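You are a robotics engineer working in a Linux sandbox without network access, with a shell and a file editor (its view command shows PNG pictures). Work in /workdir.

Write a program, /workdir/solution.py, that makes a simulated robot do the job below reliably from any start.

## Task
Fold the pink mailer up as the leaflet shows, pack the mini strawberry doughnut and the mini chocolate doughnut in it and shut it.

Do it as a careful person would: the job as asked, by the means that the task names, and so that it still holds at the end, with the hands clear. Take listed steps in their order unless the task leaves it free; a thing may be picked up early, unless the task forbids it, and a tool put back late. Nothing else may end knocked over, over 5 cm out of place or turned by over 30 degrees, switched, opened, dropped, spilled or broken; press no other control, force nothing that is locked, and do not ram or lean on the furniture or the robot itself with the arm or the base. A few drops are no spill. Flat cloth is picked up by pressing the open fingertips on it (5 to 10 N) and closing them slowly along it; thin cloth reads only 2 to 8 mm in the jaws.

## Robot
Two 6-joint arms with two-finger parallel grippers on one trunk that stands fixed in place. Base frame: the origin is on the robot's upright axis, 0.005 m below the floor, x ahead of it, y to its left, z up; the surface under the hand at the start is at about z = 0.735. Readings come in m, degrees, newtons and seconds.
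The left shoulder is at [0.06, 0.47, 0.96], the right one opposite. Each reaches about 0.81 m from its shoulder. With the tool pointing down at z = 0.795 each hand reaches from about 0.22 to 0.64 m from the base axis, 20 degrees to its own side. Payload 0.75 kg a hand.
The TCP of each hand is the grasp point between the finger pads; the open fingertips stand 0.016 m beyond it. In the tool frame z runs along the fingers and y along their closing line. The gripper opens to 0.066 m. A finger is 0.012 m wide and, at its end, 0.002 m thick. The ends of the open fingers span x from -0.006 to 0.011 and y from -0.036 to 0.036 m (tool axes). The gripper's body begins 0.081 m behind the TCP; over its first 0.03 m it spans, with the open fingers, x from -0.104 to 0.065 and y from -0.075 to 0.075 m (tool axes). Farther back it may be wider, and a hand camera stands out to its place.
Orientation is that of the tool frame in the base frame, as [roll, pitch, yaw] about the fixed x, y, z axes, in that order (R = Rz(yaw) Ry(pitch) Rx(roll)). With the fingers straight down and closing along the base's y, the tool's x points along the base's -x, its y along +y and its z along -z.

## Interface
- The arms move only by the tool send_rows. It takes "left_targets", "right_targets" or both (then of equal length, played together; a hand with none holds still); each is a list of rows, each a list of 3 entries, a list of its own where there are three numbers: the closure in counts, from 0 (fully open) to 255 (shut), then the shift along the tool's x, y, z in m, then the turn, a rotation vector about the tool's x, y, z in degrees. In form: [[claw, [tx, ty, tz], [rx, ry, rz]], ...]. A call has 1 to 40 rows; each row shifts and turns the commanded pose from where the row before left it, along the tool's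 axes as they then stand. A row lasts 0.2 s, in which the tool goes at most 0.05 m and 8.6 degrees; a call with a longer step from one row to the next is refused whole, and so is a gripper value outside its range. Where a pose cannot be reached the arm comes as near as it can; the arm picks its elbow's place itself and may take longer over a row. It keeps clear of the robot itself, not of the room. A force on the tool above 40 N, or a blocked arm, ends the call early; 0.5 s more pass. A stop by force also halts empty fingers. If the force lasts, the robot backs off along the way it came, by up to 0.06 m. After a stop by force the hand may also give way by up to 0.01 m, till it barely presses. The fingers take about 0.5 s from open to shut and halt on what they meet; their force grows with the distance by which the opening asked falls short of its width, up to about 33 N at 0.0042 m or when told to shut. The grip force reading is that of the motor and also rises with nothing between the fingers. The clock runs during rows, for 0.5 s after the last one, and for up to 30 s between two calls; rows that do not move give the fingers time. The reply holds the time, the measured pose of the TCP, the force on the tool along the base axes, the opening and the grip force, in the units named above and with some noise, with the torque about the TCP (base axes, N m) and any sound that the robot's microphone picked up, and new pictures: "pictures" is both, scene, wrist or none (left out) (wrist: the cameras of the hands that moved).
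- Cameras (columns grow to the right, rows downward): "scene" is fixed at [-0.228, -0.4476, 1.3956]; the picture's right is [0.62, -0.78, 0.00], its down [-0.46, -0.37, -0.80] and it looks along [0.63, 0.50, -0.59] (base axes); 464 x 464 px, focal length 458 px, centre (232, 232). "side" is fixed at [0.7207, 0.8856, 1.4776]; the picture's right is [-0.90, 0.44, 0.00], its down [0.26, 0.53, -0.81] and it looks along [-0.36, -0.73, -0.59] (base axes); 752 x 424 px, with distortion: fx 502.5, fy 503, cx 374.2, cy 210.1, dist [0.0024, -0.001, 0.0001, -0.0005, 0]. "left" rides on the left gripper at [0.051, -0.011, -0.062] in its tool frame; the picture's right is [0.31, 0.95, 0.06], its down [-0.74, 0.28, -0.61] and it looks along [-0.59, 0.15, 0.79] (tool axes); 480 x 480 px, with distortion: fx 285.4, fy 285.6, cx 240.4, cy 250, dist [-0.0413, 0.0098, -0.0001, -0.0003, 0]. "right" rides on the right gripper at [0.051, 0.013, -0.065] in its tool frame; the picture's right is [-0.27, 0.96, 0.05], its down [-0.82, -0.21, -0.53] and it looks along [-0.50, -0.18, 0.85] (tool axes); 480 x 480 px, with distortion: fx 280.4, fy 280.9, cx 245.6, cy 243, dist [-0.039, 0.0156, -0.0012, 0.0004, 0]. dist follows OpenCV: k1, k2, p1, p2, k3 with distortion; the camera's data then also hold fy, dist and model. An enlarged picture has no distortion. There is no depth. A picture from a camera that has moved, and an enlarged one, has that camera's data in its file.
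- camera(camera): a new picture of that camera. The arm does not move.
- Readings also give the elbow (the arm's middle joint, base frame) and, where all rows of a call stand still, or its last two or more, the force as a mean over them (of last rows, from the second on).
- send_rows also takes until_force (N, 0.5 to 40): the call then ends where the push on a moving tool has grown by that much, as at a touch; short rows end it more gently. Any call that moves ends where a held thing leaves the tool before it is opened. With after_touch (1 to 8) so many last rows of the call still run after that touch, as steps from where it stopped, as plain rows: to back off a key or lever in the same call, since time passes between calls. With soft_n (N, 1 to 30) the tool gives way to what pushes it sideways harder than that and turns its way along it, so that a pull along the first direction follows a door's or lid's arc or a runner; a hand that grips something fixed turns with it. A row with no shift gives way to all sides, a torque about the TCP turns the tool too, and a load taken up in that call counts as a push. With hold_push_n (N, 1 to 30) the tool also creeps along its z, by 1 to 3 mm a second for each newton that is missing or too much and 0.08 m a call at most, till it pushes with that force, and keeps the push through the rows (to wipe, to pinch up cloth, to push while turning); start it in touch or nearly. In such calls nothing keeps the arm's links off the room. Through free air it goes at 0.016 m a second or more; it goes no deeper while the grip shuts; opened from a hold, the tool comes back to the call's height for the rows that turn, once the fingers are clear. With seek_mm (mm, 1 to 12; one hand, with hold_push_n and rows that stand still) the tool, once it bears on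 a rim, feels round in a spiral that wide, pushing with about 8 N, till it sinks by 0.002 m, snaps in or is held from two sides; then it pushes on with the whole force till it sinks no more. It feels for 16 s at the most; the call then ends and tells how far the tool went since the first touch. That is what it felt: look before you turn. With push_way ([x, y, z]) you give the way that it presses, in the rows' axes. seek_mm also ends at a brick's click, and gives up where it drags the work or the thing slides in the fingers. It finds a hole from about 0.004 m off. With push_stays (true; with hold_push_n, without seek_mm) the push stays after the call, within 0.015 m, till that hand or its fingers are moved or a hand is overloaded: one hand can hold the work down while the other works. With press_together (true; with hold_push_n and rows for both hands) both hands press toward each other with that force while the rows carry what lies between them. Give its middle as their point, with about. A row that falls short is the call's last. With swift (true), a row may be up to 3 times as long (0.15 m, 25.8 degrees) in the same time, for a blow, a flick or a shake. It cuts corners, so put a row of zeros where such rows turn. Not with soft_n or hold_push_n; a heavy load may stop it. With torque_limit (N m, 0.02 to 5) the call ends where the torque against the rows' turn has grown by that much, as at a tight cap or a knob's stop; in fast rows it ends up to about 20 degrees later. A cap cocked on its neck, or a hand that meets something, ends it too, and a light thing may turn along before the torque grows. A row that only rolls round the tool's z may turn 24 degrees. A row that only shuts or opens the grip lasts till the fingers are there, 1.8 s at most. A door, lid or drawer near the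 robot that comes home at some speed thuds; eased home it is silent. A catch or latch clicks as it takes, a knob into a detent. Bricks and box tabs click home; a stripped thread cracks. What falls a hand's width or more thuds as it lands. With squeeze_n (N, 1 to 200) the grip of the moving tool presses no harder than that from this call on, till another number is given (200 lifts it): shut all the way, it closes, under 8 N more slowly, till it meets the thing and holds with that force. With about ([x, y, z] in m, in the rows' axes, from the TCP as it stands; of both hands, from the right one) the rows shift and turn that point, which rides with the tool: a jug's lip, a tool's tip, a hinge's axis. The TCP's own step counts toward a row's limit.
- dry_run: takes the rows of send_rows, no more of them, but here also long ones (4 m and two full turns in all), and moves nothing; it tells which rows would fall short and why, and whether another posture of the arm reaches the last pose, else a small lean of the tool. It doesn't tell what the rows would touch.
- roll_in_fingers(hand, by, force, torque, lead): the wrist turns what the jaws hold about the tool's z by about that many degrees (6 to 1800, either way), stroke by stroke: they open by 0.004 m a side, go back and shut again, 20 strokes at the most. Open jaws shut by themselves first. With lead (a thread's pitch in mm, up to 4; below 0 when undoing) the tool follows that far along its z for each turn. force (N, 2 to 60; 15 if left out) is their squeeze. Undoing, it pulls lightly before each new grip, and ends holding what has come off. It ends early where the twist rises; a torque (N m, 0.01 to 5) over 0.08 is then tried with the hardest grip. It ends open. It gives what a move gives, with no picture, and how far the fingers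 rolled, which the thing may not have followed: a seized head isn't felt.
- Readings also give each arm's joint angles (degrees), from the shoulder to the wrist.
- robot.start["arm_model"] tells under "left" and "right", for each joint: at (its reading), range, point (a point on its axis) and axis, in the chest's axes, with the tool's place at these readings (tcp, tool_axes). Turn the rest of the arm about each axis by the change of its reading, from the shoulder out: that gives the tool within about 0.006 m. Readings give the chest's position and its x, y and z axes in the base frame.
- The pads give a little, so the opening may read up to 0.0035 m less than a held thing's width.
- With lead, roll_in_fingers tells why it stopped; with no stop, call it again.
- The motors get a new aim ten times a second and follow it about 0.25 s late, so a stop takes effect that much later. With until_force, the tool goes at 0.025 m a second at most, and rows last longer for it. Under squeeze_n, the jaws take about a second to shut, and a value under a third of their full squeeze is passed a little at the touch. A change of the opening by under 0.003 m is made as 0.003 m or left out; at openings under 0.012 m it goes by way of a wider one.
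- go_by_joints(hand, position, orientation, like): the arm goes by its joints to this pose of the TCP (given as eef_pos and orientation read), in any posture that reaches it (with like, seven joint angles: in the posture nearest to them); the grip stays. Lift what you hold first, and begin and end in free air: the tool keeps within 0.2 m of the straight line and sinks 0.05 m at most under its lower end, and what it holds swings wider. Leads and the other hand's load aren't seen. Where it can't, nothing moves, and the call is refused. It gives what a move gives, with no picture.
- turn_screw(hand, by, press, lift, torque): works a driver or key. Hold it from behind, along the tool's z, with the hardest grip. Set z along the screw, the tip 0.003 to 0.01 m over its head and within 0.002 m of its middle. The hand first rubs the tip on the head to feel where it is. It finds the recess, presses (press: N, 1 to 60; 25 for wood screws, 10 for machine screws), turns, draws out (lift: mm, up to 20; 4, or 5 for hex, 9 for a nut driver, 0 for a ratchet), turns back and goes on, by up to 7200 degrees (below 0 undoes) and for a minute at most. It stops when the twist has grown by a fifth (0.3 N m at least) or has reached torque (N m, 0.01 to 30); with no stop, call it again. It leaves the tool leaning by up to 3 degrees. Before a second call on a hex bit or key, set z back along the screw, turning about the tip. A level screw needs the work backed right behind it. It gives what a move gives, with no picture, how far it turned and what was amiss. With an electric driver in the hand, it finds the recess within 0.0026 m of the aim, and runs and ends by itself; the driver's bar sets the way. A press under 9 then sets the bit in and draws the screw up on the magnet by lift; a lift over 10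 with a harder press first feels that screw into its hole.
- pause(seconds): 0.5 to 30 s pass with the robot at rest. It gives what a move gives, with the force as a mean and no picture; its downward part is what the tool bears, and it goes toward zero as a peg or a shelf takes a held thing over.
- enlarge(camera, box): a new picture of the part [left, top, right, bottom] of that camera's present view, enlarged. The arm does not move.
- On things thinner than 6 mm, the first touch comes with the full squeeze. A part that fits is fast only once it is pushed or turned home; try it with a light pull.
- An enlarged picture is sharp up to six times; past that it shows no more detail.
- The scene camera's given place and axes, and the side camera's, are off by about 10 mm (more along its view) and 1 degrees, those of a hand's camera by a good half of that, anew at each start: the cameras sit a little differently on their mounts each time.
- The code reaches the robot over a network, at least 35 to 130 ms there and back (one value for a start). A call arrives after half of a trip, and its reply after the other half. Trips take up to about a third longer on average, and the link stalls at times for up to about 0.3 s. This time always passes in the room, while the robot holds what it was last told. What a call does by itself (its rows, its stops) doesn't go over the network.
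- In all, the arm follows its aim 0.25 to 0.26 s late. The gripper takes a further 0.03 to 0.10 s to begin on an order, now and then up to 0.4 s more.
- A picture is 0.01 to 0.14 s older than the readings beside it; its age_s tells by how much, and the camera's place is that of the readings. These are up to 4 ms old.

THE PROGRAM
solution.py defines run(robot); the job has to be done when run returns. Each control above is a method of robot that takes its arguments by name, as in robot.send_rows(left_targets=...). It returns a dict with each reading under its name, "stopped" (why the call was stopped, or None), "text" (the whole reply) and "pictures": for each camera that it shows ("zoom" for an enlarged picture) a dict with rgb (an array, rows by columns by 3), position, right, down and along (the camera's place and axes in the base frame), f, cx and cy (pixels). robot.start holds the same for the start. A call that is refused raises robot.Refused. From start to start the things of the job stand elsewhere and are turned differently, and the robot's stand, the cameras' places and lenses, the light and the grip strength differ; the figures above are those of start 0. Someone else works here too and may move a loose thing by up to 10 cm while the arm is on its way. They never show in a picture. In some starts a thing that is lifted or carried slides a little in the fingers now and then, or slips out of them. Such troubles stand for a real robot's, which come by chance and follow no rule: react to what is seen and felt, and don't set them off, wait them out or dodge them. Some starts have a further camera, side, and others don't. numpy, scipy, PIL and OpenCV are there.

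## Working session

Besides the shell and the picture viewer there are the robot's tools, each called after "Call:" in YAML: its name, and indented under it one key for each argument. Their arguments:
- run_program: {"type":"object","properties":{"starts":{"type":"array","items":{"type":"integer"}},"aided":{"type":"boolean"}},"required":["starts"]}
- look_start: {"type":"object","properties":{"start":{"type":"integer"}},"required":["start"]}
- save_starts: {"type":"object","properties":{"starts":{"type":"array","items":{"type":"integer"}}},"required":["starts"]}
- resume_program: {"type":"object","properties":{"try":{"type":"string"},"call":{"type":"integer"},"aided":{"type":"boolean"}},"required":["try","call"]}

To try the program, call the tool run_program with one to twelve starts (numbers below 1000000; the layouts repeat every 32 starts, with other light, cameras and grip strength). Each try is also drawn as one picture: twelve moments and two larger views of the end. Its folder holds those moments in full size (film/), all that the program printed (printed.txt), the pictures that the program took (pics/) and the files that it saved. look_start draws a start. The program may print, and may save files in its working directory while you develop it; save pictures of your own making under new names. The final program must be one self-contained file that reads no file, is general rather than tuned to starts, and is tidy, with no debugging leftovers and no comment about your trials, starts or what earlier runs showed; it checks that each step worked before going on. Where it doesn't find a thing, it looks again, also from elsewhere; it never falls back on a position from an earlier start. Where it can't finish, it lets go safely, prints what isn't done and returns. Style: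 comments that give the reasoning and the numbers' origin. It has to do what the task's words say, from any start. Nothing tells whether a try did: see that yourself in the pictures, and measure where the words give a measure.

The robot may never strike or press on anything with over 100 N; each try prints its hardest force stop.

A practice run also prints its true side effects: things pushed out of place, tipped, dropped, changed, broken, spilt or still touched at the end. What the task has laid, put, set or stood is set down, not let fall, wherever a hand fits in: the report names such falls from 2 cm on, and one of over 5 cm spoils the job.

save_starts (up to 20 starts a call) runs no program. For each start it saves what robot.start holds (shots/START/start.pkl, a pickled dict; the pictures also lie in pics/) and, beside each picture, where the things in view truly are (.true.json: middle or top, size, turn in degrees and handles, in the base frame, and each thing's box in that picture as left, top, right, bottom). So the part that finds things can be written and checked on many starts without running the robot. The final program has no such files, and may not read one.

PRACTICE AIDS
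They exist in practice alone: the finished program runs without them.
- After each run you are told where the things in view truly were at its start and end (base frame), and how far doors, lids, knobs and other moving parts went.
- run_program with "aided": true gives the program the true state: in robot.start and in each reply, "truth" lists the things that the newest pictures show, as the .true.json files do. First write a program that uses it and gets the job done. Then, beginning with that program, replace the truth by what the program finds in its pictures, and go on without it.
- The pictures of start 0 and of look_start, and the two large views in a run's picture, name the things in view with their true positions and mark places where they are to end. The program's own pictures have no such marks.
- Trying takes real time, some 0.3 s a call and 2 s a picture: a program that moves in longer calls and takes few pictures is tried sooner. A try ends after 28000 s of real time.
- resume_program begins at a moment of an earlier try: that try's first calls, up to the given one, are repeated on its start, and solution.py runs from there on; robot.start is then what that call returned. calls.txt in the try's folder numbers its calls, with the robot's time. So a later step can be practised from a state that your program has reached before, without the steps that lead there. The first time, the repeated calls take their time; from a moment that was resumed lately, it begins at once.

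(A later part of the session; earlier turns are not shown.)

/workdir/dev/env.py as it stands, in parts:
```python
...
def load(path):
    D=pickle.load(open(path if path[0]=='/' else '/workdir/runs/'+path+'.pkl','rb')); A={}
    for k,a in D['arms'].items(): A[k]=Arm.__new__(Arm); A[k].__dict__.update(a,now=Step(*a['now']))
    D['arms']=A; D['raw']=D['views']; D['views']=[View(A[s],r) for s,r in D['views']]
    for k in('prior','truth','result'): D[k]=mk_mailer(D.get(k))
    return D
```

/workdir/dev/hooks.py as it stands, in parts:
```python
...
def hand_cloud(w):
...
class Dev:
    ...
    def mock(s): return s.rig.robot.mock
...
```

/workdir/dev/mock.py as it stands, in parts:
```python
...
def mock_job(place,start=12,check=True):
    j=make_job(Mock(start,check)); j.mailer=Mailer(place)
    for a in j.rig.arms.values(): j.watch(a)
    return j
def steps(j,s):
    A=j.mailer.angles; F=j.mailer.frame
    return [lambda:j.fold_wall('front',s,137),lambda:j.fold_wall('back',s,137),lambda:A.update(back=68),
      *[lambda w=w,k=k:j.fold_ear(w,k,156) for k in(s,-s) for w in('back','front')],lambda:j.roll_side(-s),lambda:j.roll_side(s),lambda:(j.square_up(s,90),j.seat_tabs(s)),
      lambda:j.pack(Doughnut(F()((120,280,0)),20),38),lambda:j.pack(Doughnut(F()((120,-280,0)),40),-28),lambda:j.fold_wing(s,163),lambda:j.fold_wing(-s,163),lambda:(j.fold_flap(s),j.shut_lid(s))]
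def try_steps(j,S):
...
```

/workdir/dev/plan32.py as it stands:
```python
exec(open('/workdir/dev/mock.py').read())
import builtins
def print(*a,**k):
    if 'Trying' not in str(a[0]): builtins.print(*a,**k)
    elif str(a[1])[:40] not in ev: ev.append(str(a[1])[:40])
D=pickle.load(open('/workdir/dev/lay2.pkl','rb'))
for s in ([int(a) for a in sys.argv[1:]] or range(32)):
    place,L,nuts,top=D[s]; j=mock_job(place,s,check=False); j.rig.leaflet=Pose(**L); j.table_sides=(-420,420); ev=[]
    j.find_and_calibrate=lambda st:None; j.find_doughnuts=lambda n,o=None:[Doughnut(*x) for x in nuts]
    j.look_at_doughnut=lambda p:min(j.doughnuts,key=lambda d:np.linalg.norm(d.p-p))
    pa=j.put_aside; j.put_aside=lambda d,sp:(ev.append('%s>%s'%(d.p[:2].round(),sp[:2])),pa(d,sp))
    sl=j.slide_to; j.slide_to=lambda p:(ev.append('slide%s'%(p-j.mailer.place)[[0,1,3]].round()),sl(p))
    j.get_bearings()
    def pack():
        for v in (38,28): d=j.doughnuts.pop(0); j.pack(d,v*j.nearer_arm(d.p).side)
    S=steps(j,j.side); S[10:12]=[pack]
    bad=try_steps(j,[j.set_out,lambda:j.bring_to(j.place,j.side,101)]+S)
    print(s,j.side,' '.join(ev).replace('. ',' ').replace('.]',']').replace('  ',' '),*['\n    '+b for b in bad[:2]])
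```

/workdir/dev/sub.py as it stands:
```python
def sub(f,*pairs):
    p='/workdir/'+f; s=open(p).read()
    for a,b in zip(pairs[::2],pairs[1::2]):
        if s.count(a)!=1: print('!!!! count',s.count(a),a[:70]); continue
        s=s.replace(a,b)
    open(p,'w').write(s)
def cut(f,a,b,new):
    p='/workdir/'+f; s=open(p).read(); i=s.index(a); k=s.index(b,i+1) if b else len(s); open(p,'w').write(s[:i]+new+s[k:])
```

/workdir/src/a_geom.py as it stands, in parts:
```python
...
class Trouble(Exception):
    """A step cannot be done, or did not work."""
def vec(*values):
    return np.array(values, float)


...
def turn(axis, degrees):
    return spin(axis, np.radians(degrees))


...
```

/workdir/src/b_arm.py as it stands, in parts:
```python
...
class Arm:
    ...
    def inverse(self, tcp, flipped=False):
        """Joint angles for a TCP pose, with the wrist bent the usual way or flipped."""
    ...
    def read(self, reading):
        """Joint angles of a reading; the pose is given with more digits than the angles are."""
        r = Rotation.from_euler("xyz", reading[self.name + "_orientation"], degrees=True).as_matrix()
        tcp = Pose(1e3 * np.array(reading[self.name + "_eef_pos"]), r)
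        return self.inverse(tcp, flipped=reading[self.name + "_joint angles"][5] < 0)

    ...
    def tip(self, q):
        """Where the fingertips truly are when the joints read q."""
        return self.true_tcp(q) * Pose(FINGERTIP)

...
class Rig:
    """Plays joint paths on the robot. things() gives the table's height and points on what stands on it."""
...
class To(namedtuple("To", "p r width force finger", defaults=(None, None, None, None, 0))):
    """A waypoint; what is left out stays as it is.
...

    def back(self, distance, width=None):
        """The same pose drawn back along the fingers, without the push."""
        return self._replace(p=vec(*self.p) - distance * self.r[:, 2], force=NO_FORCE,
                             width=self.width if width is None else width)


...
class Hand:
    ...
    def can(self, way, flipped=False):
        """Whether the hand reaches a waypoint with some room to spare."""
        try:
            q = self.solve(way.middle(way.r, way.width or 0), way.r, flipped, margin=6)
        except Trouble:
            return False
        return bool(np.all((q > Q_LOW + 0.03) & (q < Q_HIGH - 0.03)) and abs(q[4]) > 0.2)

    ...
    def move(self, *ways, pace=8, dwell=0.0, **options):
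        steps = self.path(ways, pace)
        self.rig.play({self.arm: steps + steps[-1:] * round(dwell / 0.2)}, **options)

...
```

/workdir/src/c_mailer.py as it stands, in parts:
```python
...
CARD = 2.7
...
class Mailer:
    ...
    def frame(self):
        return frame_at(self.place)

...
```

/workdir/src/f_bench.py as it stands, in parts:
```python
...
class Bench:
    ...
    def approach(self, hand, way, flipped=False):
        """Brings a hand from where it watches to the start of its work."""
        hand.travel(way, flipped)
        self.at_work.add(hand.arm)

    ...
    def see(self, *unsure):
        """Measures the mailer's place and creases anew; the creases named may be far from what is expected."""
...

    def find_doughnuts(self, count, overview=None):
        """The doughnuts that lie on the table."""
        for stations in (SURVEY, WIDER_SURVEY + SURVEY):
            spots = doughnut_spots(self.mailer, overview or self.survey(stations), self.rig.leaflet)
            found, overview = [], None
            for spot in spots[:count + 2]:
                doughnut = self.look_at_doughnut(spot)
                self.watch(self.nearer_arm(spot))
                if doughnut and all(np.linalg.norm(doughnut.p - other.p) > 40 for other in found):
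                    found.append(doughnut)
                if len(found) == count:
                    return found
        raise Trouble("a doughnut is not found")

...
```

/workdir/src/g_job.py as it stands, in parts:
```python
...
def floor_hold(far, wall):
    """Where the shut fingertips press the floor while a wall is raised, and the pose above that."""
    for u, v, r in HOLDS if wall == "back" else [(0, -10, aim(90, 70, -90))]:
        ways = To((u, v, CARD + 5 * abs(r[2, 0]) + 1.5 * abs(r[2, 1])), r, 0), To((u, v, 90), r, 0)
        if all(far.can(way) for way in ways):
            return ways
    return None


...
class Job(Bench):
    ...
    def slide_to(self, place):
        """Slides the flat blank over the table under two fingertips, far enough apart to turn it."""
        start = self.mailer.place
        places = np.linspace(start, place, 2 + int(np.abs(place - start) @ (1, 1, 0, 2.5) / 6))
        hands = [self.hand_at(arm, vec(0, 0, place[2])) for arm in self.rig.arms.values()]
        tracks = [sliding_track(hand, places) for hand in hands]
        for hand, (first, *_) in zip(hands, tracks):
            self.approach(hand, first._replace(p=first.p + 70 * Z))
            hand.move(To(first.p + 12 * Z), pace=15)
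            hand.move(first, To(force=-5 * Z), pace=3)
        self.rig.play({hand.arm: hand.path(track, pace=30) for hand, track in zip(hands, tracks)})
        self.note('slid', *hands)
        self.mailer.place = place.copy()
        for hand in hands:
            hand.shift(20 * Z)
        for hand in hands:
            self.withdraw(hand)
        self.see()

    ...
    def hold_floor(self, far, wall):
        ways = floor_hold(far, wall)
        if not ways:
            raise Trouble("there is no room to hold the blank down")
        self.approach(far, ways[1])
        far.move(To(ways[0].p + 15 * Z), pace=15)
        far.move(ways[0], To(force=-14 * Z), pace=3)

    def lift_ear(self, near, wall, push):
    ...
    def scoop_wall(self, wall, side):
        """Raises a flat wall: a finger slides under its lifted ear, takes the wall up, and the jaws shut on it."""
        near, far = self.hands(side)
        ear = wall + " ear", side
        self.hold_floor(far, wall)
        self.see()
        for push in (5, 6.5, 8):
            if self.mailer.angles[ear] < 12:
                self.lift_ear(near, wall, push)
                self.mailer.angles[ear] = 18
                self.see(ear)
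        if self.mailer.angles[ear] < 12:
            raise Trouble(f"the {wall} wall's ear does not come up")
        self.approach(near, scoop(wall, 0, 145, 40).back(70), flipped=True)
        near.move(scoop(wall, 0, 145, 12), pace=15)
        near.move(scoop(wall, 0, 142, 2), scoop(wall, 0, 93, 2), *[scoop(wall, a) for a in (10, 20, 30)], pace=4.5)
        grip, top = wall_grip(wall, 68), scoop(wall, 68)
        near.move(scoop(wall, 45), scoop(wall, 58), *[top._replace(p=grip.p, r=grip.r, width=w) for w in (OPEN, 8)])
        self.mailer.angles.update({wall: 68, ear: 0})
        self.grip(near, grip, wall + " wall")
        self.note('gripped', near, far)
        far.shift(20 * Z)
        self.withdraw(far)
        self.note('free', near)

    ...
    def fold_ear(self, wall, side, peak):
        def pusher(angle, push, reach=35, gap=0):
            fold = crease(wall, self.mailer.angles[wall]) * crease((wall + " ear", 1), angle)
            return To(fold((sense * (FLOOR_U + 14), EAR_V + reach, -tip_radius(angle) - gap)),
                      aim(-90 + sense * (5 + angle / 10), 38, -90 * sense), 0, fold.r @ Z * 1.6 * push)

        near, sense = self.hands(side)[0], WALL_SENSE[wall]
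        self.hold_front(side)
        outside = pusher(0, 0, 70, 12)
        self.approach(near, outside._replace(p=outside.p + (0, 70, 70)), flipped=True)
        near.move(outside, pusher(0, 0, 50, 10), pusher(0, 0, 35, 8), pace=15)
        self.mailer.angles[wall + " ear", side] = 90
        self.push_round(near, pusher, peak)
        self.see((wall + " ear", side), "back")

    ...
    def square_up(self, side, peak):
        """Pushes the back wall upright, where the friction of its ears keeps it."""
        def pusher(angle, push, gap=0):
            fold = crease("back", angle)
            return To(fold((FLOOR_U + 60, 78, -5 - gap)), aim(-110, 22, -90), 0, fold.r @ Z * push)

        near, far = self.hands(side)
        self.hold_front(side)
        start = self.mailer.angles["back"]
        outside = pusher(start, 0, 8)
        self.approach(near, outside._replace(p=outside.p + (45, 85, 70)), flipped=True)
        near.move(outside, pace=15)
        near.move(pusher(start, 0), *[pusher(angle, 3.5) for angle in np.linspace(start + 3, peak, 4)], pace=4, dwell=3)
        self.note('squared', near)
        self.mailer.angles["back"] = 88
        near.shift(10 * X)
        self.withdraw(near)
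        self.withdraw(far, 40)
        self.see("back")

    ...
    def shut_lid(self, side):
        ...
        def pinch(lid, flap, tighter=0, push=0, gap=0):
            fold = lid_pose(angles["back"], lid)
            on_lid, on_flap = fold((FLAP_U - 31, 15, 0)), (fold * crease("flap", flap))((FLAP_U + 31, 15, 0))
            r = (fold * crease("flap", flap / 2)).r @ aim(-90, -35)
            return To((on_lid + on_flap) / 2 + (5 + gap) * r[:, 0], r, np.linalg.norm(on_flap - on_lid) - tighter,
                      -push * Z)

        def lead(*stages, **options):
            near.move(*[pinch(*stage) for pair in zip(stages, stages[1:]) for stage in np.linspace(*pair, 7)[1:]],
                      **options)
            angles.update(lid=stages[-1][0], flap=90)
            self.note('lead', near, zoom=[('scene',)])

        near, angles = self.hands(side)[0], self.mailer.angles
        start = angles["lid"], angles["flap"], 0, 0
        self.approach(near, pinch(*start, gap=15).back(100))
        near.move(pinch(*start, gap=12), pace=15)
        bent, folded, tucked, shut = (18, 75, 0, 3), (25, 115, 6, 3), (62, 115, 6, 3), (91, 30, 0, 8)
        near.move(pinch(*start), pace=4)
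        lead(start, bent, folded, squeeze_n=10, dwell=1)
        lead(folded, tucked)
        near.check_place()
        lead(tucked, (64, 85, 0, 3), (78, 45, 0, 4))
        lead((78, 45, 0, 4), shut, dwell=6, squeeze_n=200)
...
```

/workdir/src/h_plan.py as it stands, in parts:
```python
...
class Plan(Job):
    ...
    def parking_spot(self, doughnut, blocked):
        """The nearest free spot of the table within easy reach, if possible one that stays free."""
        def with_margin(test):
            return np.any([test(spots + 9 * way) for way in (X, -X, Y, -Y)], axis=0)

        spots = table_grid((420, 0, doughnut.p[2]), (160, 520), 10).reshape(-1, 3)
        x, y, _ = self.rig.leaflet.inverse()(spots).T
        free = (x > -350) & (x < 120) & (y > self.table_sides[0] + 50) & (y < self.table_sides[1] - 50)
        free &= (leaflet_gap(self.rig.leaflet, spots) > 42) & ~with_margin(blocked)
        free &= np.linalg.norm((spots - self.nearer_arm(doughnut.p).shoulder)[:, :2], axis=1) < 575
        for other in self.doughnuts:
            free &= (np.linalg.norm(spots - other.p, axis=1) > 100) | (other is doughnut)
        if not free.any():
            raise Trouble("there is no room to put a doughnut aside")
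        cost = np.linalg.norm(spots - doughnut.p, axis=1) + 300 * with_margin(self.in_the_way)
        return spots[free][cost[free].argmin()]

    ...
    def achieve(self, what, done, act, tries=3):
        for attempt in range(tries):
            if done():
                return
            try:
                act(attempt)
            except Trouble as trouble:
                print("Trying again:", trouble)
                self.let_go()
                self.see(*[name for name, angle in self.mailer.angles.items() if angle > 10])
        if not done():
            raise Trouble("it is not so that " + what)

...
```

Call:
resume_program:
  try: "063_start25"
  call: 730
  aided: true

```text
start 25: the program ran to its end; ended at 1358 s after 66 calls; force stops 0; side effects: none; picture: runs/066_start25/film.png
truly, at the start (base frame, m): pink mailer middle [0.289, -0.044, 0.735], turned -125.0 degrees; mini strawberry doughnut middle [0.447, -0.284, 0.748], turned -93.0 degrees; pink mailer inside top [0.293, -0.047, 0.737], turned -125.0 degrees; mini chocolate doughnut middle [0.452, 0.17, 0.748], turned -166.0 degrees; pink mailer right lid wing middle [0.361, -0.226, 0.735], turned to 0.0 degrees (shut 90.0, open 0.0); pink mailer right back ear middle [0.292, -0.182, 0.735], turned to 0.0 degrees (shut 90.0, open 0.0); pink mailer lid middle [0.424, -0.139, 0.735], turned to -0.0 degrees (shut 90.0, open 0.0); pink mailer back wall middle [0.357, -0.092, 0.735], turned to -0.0 degrees (shut 90.0, open 0.0); pink mailer tuck flap middle [0.487, -0.184, 0.735], turned to -0.0 degrees (shut 90.0, open 0.0); pink mailer right outer wall middle [0.215, -0.15, 0.735], turned to -0.0 degrees (shut 90.0, open 0.0); pink mailer left front ear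 middle [0.287, 0.093, 0.735], turned to -0.0 degrees (shut 90.0, open 0.0); pink mailer right wall top middle [0.193, -0.182, 0.735], turned to -0.0 degrees (shut 90.0, open 0.0); pink mailer front wall middle [0.222, 0.003, 0.735], turned to 0.0 degrees (shut 90.0, open 0.0); pink mailer left outer wall middle [0.364, 0.061, 0.735], turned to -0.0 degrees (shut 90.0, open 0.0); pink mailer left lid wing middle [0.485, -0.05, 0.735], turned to 0.0 degrees (shut 90.0, open 0.0); pink mailer right inner wall middle [0.171, -0.213, 0.735], turned to -0.0 degrees (shut 90.0, open 0.0)
truly, at the end (base frame, m): pink mailer middle [0.362, -0.019, 0.735], turned -94.0 degrees; pink mailer right wall top middle [0.355, -0.109, 0.806], turned to 94.7 degrees (shut 90.0, open 0.0); pink mailer left wall top middle [0.368, 0.071, 0.806], turned to 90.9 degrees (shut 90.0, open 0.0); pink mailer right outer wall middle [0.355, -0.112, 0.771], turned to 89.6 degrees (shut 90.0, open 0.0); pink mailer right lid wing middle [0.358, -0.097, 0.779], turned to 97.8 degrees (shut 90.0, open 0.0); pink mailer left outer wall middle [0.368, 0.074, 0.771], turned to 89.6 degrees (shut 90.0, open 0.0); pink mailer left lid wing middle [0.37, 0.062, 0.778], turned to 92.7 degrees (shut 90.0, open 0.0); pink mailer right inner wall middle [0.355, -0.105, 0.771], turned to 84.7 degrees (shut 90.0, open 0.0); pink mailer right front ear middle [0.328, -0.107, 0.769], turned to 89.4 degrees (shut 90.0, open 0.0); pink mailer left inner wall middle [0.368, 0.067, 0.772], turned to 88.5 degrees (shut 90.0, open 0.0); pink mailer lid middle [0.362, -0.019, 0.804], turned to 91.5 degrees (shut 90.0, open 0.0); pink mailer front wall middle [0.314, -0.015, 0.771], turned to 89.3 degrees (shut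 90.0, open 0.0); pink mailer tuck flap middle [0.317, -0.015, 0.77], turned to 88.1 degrees (shut 90.0, open 0.0); pink mailer back wall middle [0.408, -0.022, 0.771], turned to 91.1 degrees (shut 90.0, open 0.0); leaflet middle [0.671, -0.076, 0.866], turned -88.0 degrees
truly, parts that move: pink mailer right lid wing turns from 90 (shut) to 0 (open) degrees: 0 at the start, -0.7 to 166.7 on the way, 97.8 at the end; pink mailer right back ear turns from 90 (shut) to 0 (open) degrees: 0 at the start, 0 to 89.9 on the way, 89.4 at the end; pink mailer lid turns from 90 (shut) to 0 (open) degrees: -0 at the start, -1.7 to 91.5 on the way, 91.5 at the end; pink mailer back wall turns from 90 (shut) to 0 (open) degrees: -0 at the start, -0 to 91.1 on the way, 91.1 at the end; pink mailer tuck flap turns from 90 (shut) to 0 (open) degrees: -0 at the start, -0 to 114.5 on the way, 88.1 at the end; pink mailer right outer wall turns from 90 (shut) to 0 (open) degrees: -0 at the start, -0 to 89.7 on the way, 89.6 at the end; pink mailer left front ear turns from 90 (shut) to 0 (open) degrees: -0 at the start, -0 to 89.4 on the way, 89.4 at the end; pink mailer right wall top turns from 90 (shut) to 0 (open) degrees: -0 at the start, -0 to 95.2 on the way, 94.7 at the end
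```

```bash
cd /workdir && dev/last 3 400
```

```text
/workdir/runs/066_start25
hold_front#738 0.77 (356.0 -18.4 -2.0) tilt2 ERR [0.2 3.5 0.2]
 RESCUED
 flap#746 e[-2 -1 2] w1.9 e[1 -2 0] w2.6 | (357.4 -17.6 -1.9) lid=9 flap=99
fold_flap#761 0.64 (361.2 -17.0 -3.2) flap=57 ERR [-1.2 -0 -0.1] Lo-6
SAVED flap 761
 lead#769 e[-0 -1 5] w30.7 | (360.9 -16.6 -3.9) back=91 lid=22 flap=114
 lead#773 e[-1 1 -2] w30.4 | (366.1 -18.6 -4.3) lid=66 flap=110
 lead#777 e[0 2 -3] w57.0 | (363.4 -19.5 -4.4) lid=80 flap=99 Lw=93
 lead#781 e[-2 3 -3] w60.2 | (363.5 -19.4 -4.5) lid=92 flap=88
shut_lid#792 0.86 (363.4 -19.4 -4.4) ERR [-0.3 1.5 -0.1] lid-7 flap+5 Lw+6
 end#794 | (363.4 -19.4 -4.4) 
SAVED end 796
```

View /workdir/pics/m.png

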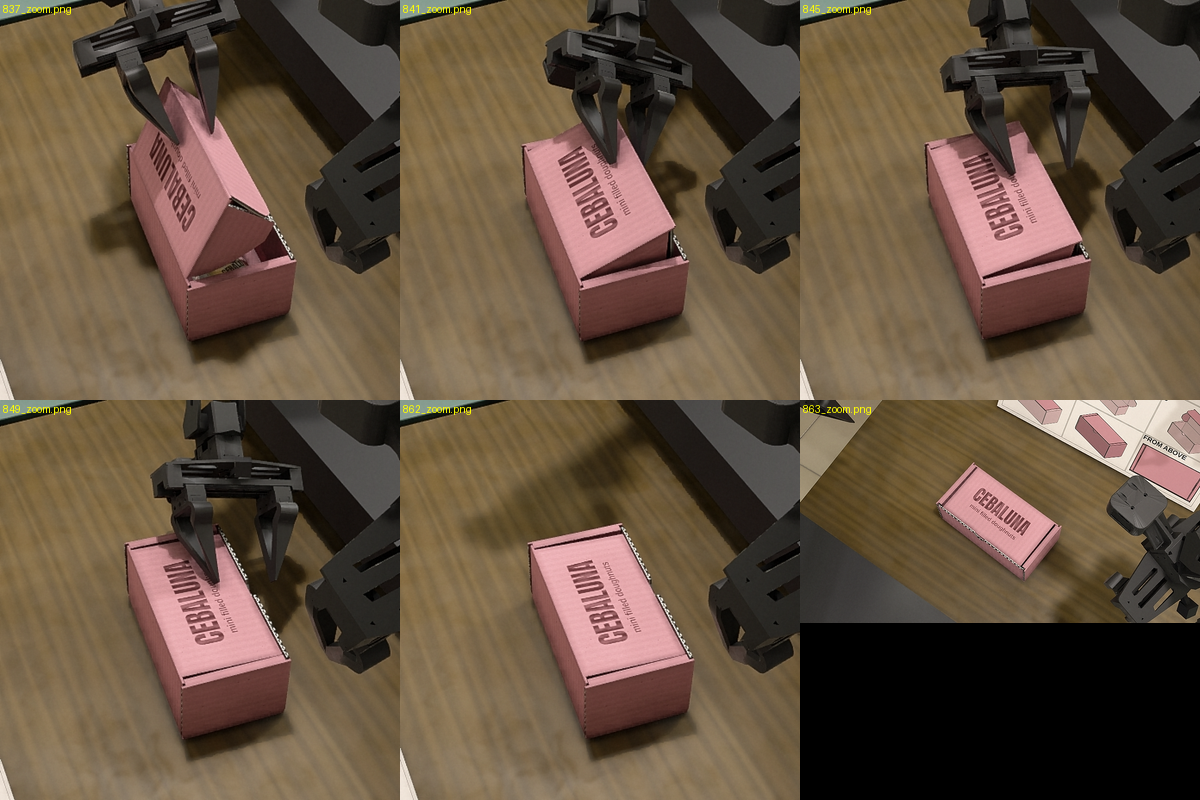

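```bash
cd /workdir
cp -r src keep/src2; time python3 dev/plan32.py 2>&1 | cut -c1-170 | sed 's/there is no room to put a doughnut aside/NOROOM/g; s/achieve:[0-9]*<//g; s/it is not so that//'
```

```text
0 -1 [587 73]>[540 160] [ 308 -310]>[ 560 -320] slide[-40 43 34]
1 1 [ 216 -402]>[ 260 -500] [564 -88]>[500 100] slide[ 0 77 33] NOROOM 
    clear_the_way:93<set_out:125  the doughnuts are out of the way 
    approach:87<fold_ear:214 the right hand has no room at [ 424. -281.  812.]
2 1 [ 351 -298]>[ 450 -380] NOROOM 
    clear_the_way:93<set_out:125  the doughnuts are out of the way
3 -1 slide[ 17 -48 -8] [ 396 -195]>[ 500 -250] [330 315]>[450 400]
4 1 slide[ 0 -13 10] [514 235]>[510 290] [ 407 -319]>[ 450 -360]
5 -1 slide[ 0 -9 -35] NOROOM 
    clear_the_way:93<set_out:125  the doughnuts are out of the way 
    approach:87<fold_ear:214 the left hand has no room at [424. 236. 804.]
6 1 slide[ 0 -10 19] [ 472 -260]>[ 500 -260] [510 193]>[510 290]
7 1 slide[ 0 -46 -6] [412 283]>[500 310] [ 473 -208]>[ 500 -210]
8 1 slide[-15 -23 -8] [ 428 -237]>[ 500 -240] [403 265]>[500 300]
9 -1 [ 289 -301]>[ 450 -380] slide[ 0 23 17] 
    approach:87<square_up:281 the right hand has no room at [ 482. -179.  850.] 
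    approach:87<shut_lid:433 the right hand has no room at [ 515. -101.  894.]
10 1 slide[ 18 21 -14] [ 286 -340]>[ 290 -460] NOROOM 
    clear_the_way:93<set_out:125  the doughnuts are out of the way
11 -1 slide[-43 46 25] [568 105]>[540 160] 
    hold_floor:87<scoop_wall:106<take_wall:131<bring_to:149 the left hand cannot reach [290.  -0. 785.] (joints [-57.  32. 105. -57.  22. 173.]) 
    lift_ear:95<scoop_wall:110<take_wall:131<fold_wall:162 the right hand has no room at [ 230. -160.  757.]
12 -1 slide[-40 11 -5] [432 297]>[450 360] [ 451 -253]>[ 500 -290]
13 -1 slide[ 0 26 -29] [371 231]>[500 230] [ 377 -366]>[ 450 -380]
14 -1 [479 36]>[500 130] slide[ 0 138  5] 
    approach:87<square_up:281 the right hand has no room at [ 482. -223.  850.] 
    approach:87<shut_lid:433 the right hand has no room at [ 515. -145.  894.]
15 -1 slide[-38  8  4] [ 400 -338]>[ 450 -370] 
    hold_floor:87<scoop_wall:106<take_wall:131<bring_to:149 the left hand cannot reach [290.  24. 814.] (joints [-55.  26. 110. -54.  24. 172.]) 
    lift_ear:95<scoop_wall:110<take_wall:131<fold_wall:162 the right hand has no room at [ 230. -133.  755.]
16 1 [509 283]>[510 320] slide[-31 -59 -13] [ 430 -265]>[ 500 -270]
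17 1 slide[ -5 -66 -8] [459 320]>[500 330]
18 -1 [414 118]>[500 130] slide[-10 94  9] [ 387 -396]>[ 450 -430]
19 1 slide[ 0 -16 -6] [ 436 -265]>[ 500 -270] [507 232]>[510 290]
20 -1 [312 261]>[450 360] slide[-38  8 -23]
21 1 [ 424 -146]>[ 500 -160] slide[ 10 -46  1] [378 255]>[500 360] 
    approach:87<square_up:281 the left hand has no room at [482. 194. 850.] 
    approach:87<shut_lid:433 the left hand has no room at [515. 116. 894.]
22 1 [418 84]>[500 250] slide[-10 56 17] [ 313 -335]>[ 450 -400]
23 -1 slide[29 7 9] [ 321 -313]>[ 450 -370] [330 278]>[500 280] 
    approach:87<square_up:281 the right hand has no room at [ 482. -167.  844.] 
    approach:87<shut_lid:433 the right hand has no room at [515. -90. 888.]
24 1 [ 363 -232]>[ 500 -230] [454 239]>[500 300]
25 -1 [ 447 -284]>[ 500 -300] [452 170]>[500 170] slide[-10 26 35]
26 1 [488 -86]>[ 500 -130] slide[ -27 -141  5] [464 395]>[460 430]
27 -1 slide[-25 23 15] [477 163]>[500 170]
28 -1 [507 100]>[510 140] [ 533 -326]>[ 550 -340] slide[-69 75 10]
29 -1 [602 64]>[530 140] slide[ 0 89 5]
30 -1 [488 95]>[500 150] slide[ 0 55 11]
31 -1 slide[ 0 19 -21] [ 371 -299]>[ 500 -300] [443 271]>[500 270]
real	3m1.385s
user	3m0.762s
sys	0m0.131s
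```

```bash
cd /workdir && cat dev/top.py; python3 - <<'E'
import pickle,numpy as np
np.set_printoptions(suppress=True,precision=0)
D=pickle.load(open('/workdir/dev/lay2.pkl','rb'))
for s in range(32):
    place,L,nuts,top=D[s]; print(s,np.array(place)[[0,1,3]],'L',L['p'][:2],round(np.degrees(np.arctan2(L['r'][1,0],L['r'][0,0]))),*[n[0][:2] for n in nuts],np.shape(top))
E
```

```text
import pickle,json,sys,numpy as np,cv2
def proj(c,P):
    d=(P-c['position'])@np.column_stack([c['right'],c['down'],c['along']]); z=np.maximum(d[...,2],1e-3)
    return (d[...,0]/z*c['f']+c['cx']).astype('f4'),(d[...,1]/z*c['f']+c['cy']).astype('f4')
T=[]
for s in range(32):
    st=pickle.load(open(f'shots/{s}/start.pkl','rb')); P=st['pictures']
    th={}
    for cn in P:
        for t in json.load(open(f'shots/{s}/pics/000_{cn}.true.json'))['things']: th[t['name']]=t
    m=th['pink mailer']; zt=m['foot_top_z'][0]
    X,Y=np.meshgrid(np.arange(.85,.05,-.004),np.arange(.7,-.7,-.004),indexing='ij'); W=np.stack([X,Y,X*0+zt],-1)
    c=P.get('side') or P['scene']
    im=cv2.remap(c['rgb'],*proj(c,W),cv2.INTER_LINEAR)
    for x in(.168,.5,.6): cv2.line(im,(0,int((.85-x)/.004)),(350,int((.85-x)/.004)),(0,255,255),1)
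    cv2.line(im,(175,0),(175,200),(0,255,255),1)
    for n,t in th.items():
        if 'dough' in n: cv2.circle(im,(int((.7-t['centre'][1])/.004),int((.85-t['centre'][0])/.004)),7,(0,255,0),1)
    cv2.putText(im,str(s),(3,18),0,.7,(255,255,0),2); T.append(im)
cv2.imwrite('pics/top.png',np.vstack([np.hstack(T[i:i+4]) for i in range(0,32,4)])[...,::-1])
0 [350. -71. -34.] L [650.  36.] -8 [587.  73.] [ 308. -310.] (141, 241, 3)
1 [ 270. -129.  -33.] L [ 476. -317.] -32 [ 216. -402.] [564. -88.] (141, 241, 3)
2 [271. -44.  -1.] L [ 556. -131.] -12 [ 351. -298.] [452. 161.] (141, 241, 3)
3 [233.  80.   8.] L [536. 135.] 14 [ 396. -195.] [330. 315.] (141, 241, 3)
4 [300.  21. -10.] L [622. -13.] 0 [514. 235.] [ 407. -319.] (141, 241, 3)
5 [275.  15.  35.] L [535. 224.] 37 [ 501. -188.] [234. 379.] (141, 241, 3)
6 [280.  17. -19.] L [623.  32.] 8 [ 472. -260.] [510. 193.] (141, 241, 3)
7 [278.  76.   6.] L [621.  37.] 6 [412. 283.] [ 473. -208.] (141, 241, 3)
8 [291.  38.   8.] L [571.  93.] 2 [ 428. -237.] [403. 265.] (141, 241, 3)
9 [274. -39. -17.] L [588. -63.] -14 [ 289. -301.] [495. 172.] (141, 241, 3)
10 [242. -35.  14.] L [ 550. -175.] -14 [ 286. -340.] [485. 202.] (141, 241, 3)
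11 [353. -76. -25.] L [642. -89.] -4 [ 578. -342.] [568. 105.] (141, 241, 3)
12 [350. -19.   5.] L [627.  38.] 8 [432. 297.] [ 451. -253.] (141, 241, 3)
13 [266. -44.  29.] L [582. -95.] 0 [371. 231.] [ 377. -366.] (141, 241, 3)
14 [ 274. -198.   -5.] L [ 574. -240.] -12 [ 462. -446.] [479.  36.] (141, 241, 3)
15 [348. -14.  -4.] L [667. -61.] -6 [525. 249.] [ 400. -338.] (141, 241, 3)
16 [341.  99.  13.] L [647. 148.] 16 [ 430. -265.] [509. 283.] (141, 241, 3)
17 [315. 110.   8.] L [622. 120.] 4 [ 522. -174.] [459. 320.] (141, 241, 3)
18 [ 320. -154.   -9.] L [ 623. -207.] -10 [ 387. -396.] [414. 118.] (141, 241, 3)
19 [285.  27.   6.] L [588. -65.] -6 [ 436. -265.] [507. 232.] (141, 241, 3)
20 [348. -13.  23.] L [666.  64.] 14 [312. 261.] [ 628. -222.] (141, 241, 3)
21 [250.  77.  -1.] L [581. 110.] 10 [ 424. -146.] [378. 255.] (141, 241, 3)
22 [275. -93. -17.] L [ 551. -133.] -12 [418.  84.] [ 313. -335.] (141, 241, 3)
23 [231. -11.  -9.] L [588. -73.] -10 [ 321. -313.] [330. 278.] (141, 241, 3)
24 [252.  43.   2.] L [578.   5.] -2 [ 363. -232.] [454. 239.] (141, 241, 3)
25 [289. -44. -35.] L [572. -73.] 0 [ 447. -284.] [452. 170.] (141, 241, 3)
26 [337. 201.  -5.] L [638. 257.] 8 [464. 395.] [488. -86.] (141, 241, 3)
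27 [306. -38. -15.] L [578. -93.] 2 [ 498. -334.] [477. 163.] (141, 241, 3)
28 [ 379. -125.  -10.] L [ 694. -195.] -14 [507. 100.] [ 533. -326.] (141, 241, 3)
29 [ 302. -149.   -5.] L [ 625. -207.] -8 [ 516. -454.] [602.  64.] (141, 241, 3)
30 [295. -91. -11.] L [ 587. -204.] -10 [ 453. -432.] [488.  95.] (141, 241, 3)
31 [281. -32.  21.] L [577.  73.] 6 [ 371. -299.] [443. 271.] (141, 241, 3)
```

```bash
cd /workdir && python3 - <<'E'
import pickle,numpy as np,cv2
D=pickle.load(open('/workdir/dev/lay2.pkl','rb'))
ims=[]
for s in(1,2,5,10,9,14,21,23,22):
    im=cv2.resize(np.clip(D[s][3],0,255).astype('u1'),None,fx=2,fy=2); cv2.putText(im,str(s),(5,25),0,.8,(255,255,0),2); ims.append(im)
cv2.imwrite('pics/m.png',np.vstack([np.hstack(ims[i:i+3]) for i in(0,3,6)])[...,::-1])
E
```

```text
(no output)
```

View /workdir/pics/m.png

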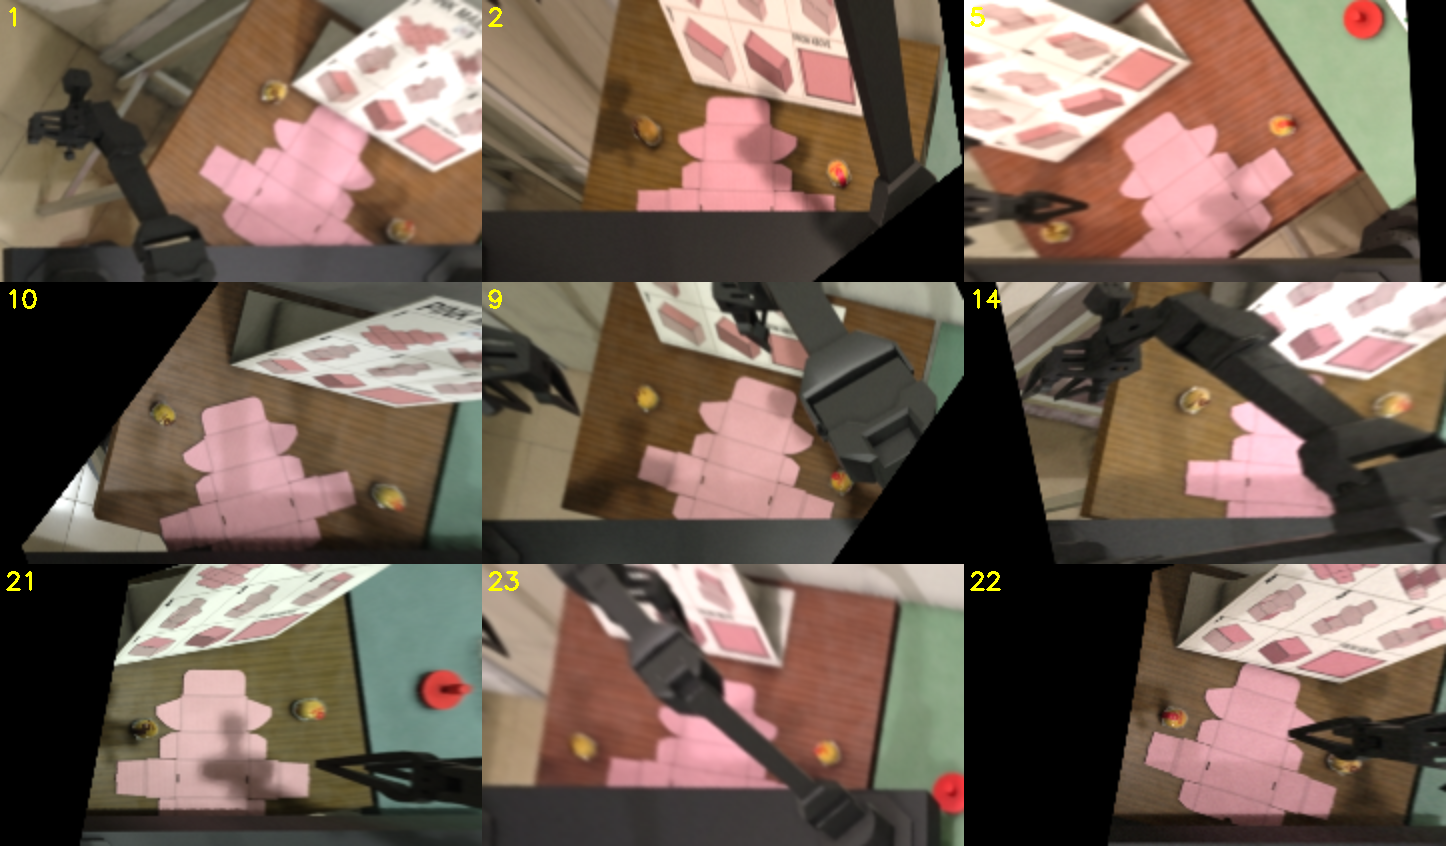

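```bash
cd /workdir && cat > /tmp/p.py <<'E'
exec(open('/workdir/dev/sub.py').read())
sub('src/g_job.py','''        ways = To((u, v, CARD + 5 * abs(r[2, 0]) + 1.5 * abs(r[2, 1])), r, 0), To((u, v, 90), r, 0)
        if all(far.can(way) for way in ways):
            return ways
    return None''','''        way = To(vec(u, v, CARD + 5 * abs(r[2, 0]) + 1.5 * abs(r[2, 1])), r, 0)
        if all(far.can(way.moved(z * Z)) for z in range(0, 91, 15)):
            return way
    raise Trouble("there is no room to hold the blank down")''',
'while a wall is raised, and the pose above that.','while a wall is raised.',
'''        ways = floor_hold(far, wall)
        if not ways:
            raise Trouble("there is no room to hold the blank down")
        self.approach(far, ways[1])
        far.move(To(ways[0].p + 15 * Z), pace=15)
        far.move(ways[0], To(force=-14 * Z), pace=3)
''','''        way = floor_hold(far, wall)
        self.approach(far, way.moved(85 * Z))
        far.move(way.moved(15 * Z), pace=15)
        far.move(way, To(force=-14 * Z), pace=3)
        self.see_unmoved()
''',
'''        self.hold_floor(far, wall)
        self.see()
''','''        self.hold_floor(far, wall)
''',
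'first._replace(p=first.p + 70 * Z)','first.moved(70 * Z)','To(first.p + 12 * Z)','first.moved(12 * Z)',
'outside._replace(p=outside.p + (0, 70, 70))','outside.moved((0, 70, 70))',
'outside._replace(p=outside.p + (45, 85, 70))','outside.moved((22, 85, 45))',
'pinch(*start, gap=15).back(100)','pinch(*start, gap=15).moved((0, 40, 50))')
sub('src/b_arm.py','''    def back(self, distance''','''    def moved(self, offset):
        return self._replace(p=vec(*self.p) + offset)

    def back(self, distance''')
E
python3 /tmp/p.py; cat > dev/sweep.py <<'E'
exec(open('/workdir/dev/mock.py').read())
j=mock_job((354,0,735,0),12,True); j.mailer.angles['back']=50
S=steps(j,1); names='front back - be fe -be -fe -roll roll square pack -pack wing -wing shut'.split()
play=j.rig.play; pts={}; cur=[None]
def rec(paths,**kw):
    if sys._getframe(1).f_code.co_name=='move':
        for arm,path in paths.items():
            for st in [arm.now]+path[::-2]: pts.setdefault(cur[0],[]).append(j.mailer.frame().inverse()(arm.tip(st.q)(hand_cloud(st.width)[0])))
    return Rig.play(j.rig,paths,**kw)
if 'check' not in sys.argv: j.rig.play=rec
for n,f in zip(names,S): cur[0]=n; print(*try_steps(j,[f]),end='')
for n,P in pts.items():
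    P=np.vstack(P); out=[]
    for yaw in(-35,-12,12,35):
        s=.89*(P@turn(Z,yaw)[:,0])-.45*P[:,2]; out.append('%s%d'%(P[s.argmax()].round().astype(int).tolist(),s.max()/.89))
    L=P[P[:,2]<36]; print(n,*out)
    if len(L) and 'pack' not in n: print('    low',cv2.approxPolyDP(cv2.convexHull(L[:,:2].astype('f4')),8,True)[:,0].round().astype(int).tolist())
E
python3 dev/sweep.py | tr -d ' ' | sed 's/\]\([0-9-]\+\)/]\1 /g'; python3 dev/sweep.py check
```

```text
Traceback (most recent call last):
  File "/workdir/dev/sweep.py", line 11, in <module>
    for n,f in zip(names,S): cur[0]=n; print(*try_steps(j,[f]),end='')
                                              ~~~~~~~~~^^^^^^^
  File "<string>", line 25, in try_steps
  File "<string>", line 19, in <lambda>
  File "/workdir/src/g_job.py", line 160, in fold_wall
    near = self.take_wall(wall, side)
  File "/workdir/src/g_job.py", line 129, in take_wall
    self.scoop_wall(wall, side)
    ~~~~~~~~~~~~~~~^^^^^^^^^^^^
  File "/workdir/src/g_job.py", line 105, in scoop_wall
    self.hold_floor(far, wall)
    ~~~~~~~~~~~~~~~^^^^^^^^^^^
  File "/workdir/src/g_job.py", line 87, in hold_floor
    self.see_unmoved()
    ^^^^^^^^^^^^^^^^
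AttributeError: 'J' object has no attribute 'see_unmoved'
Traceback (most recent call last):
  File "/workdir/dev/sweep.py", line 11, in <module>
    for n,f in zip(names,S): cur[0]=n; print(*try_steps(j,[f]),end='')
                                              ~~~~~~~~~^^^^^^^
  File "<string>", line 25, in try_steps
  File "<string>", line 19, in <lambda>
  File "/workdir/src/g_job.py", line 160, in fold_wall
    near = self.take_wall(wall, side)
  File "/workdir/src/g_job.py", line 129, in take_wall
    self.scoop_wall(wall, side)
    ~~~~~~~~~~~~~~~^^^^^^^^^^^^
  File "/workdir/src/g_job.py", line 105, in scoop_wall
    self.hold_floor(far, wall)
    ~~~~~~~~~~~~~~~^^^^^^^^^^^
  File "/workdir/src/g_job.py", line 87, in hold_floor
    self.see_unmoved()
    ^^^^^^^^^^^^^^^^
AttributeError: 'J' object has no attribute 'see_unmoved'
```

```bash
cd /workdir && cat > /tmp/p.py <<'E'
exec(open('/workdir/dev/sub.py').read())
sub('src/f_bench.py','''    def find_doughnuts(self''','''    def see_unmoved(self):
        """Makes sure that a hand has found the mailer where it was aiming."""
        before = self.mailer.place.copy()
        self.see()
        if np.linalg.norm(self.mailer.place - before) > 18:
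            raise Trouble("the mailer has moved")

    def find_doughnuts(self''')
E
python3 /tmp/p.py; python3 dev/sweep.py | tr -d ' ' | sed 's/\]\([0-9-]\+\)/]\1 /g'; python3 dev/sweep.py check
```

```text
front[63,-277,195]111 [97,147,33]47 [107,173,43]119 [79,298,71]199 
low[[-71,276],[-107,196],[-106,99],[-16,-39],[16,-39],[99,154],[96,181]]
back[187,152,51]40 [187,152,51]125 [229,276,101]230 [197,400,125]327 
low[[173,217],[105,222],[-75,202],[-96,186],[-99,159],[3,91],[119,84],[173,164]]
be[23,-122,122]27 [163,236,57]81 [166,271,55]190 [163,380,156]272 
low[[85,310],[36,306],[-24,236],[-39,195],[25,62],[40,67],[77,140]]
fe[57,108,46]-38 [66,127,47]15 [58,282,79]75 [83,423,248]185 
low[[-19,62],[22,123],[48,218],[33,248],[-31,304],[-80,308],[-71,133],[-33,67]]
-be[163,-380,156]272 [166,-271,55]190 [163,-236,57]81 [23,122,122]27 
low[[85,-310],[77,-140],[40,-67],[25,-62],[-39,-195],[-24,-236],[36,-306]]
-fe[83,-423,248]185 [58,-282,79]75 [66,-127,47]15 [57,-108,46]-38 
low[[-19,-62],[-33,-67],[-71,-133],[-80,-308],[-31,-304],[33,-248],[48,-218],[22,-123]]
-roll[96,-382,112]241 [96,-340,69]129 [87,-40,122]14 [23,133,125]32 
low[[17,-377],[-1,-50],[-23,-49],[-33,-377]]
roll[23,-133,125]32 [87,40,122]14 [96,340,69]129 [96,382,112]241 
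low[[17,377],[-33,377],[-23,49],[-1,50]]
square[23,-420,102]208 [221,146,70]150 [259,275,133]242 [219,368,153]313 
low[[111,228],[-27,243],[-27,-243],[23,-243],[158,206]]
pack[5,2,16]-5 [138,245,17]75 [138,245,17]177 [111,318,17]265 
-pack[149,-307,17]289 [149,-307,17]200 [149,-307,17]73 [3,8,19]-2 
wing[132,-329,284]153 [132,-310,261]60 [168,334,125]169 [164,382,138]282 
-wing[164,-382,138]282 [168,-334,125]169 [132,310,261]60 [132,329,284]153 
shut[21,-337,204]107 [165,96,148]66 [141,369,89]169 [141,369,89]282 
!! scoop_wall:115 left platform 14 brk
!! turn_wall:139 left table 3 rail
!! turn_wall:139 left table 3 rail
!! square_up:281 left card 2 Lw/rail
```

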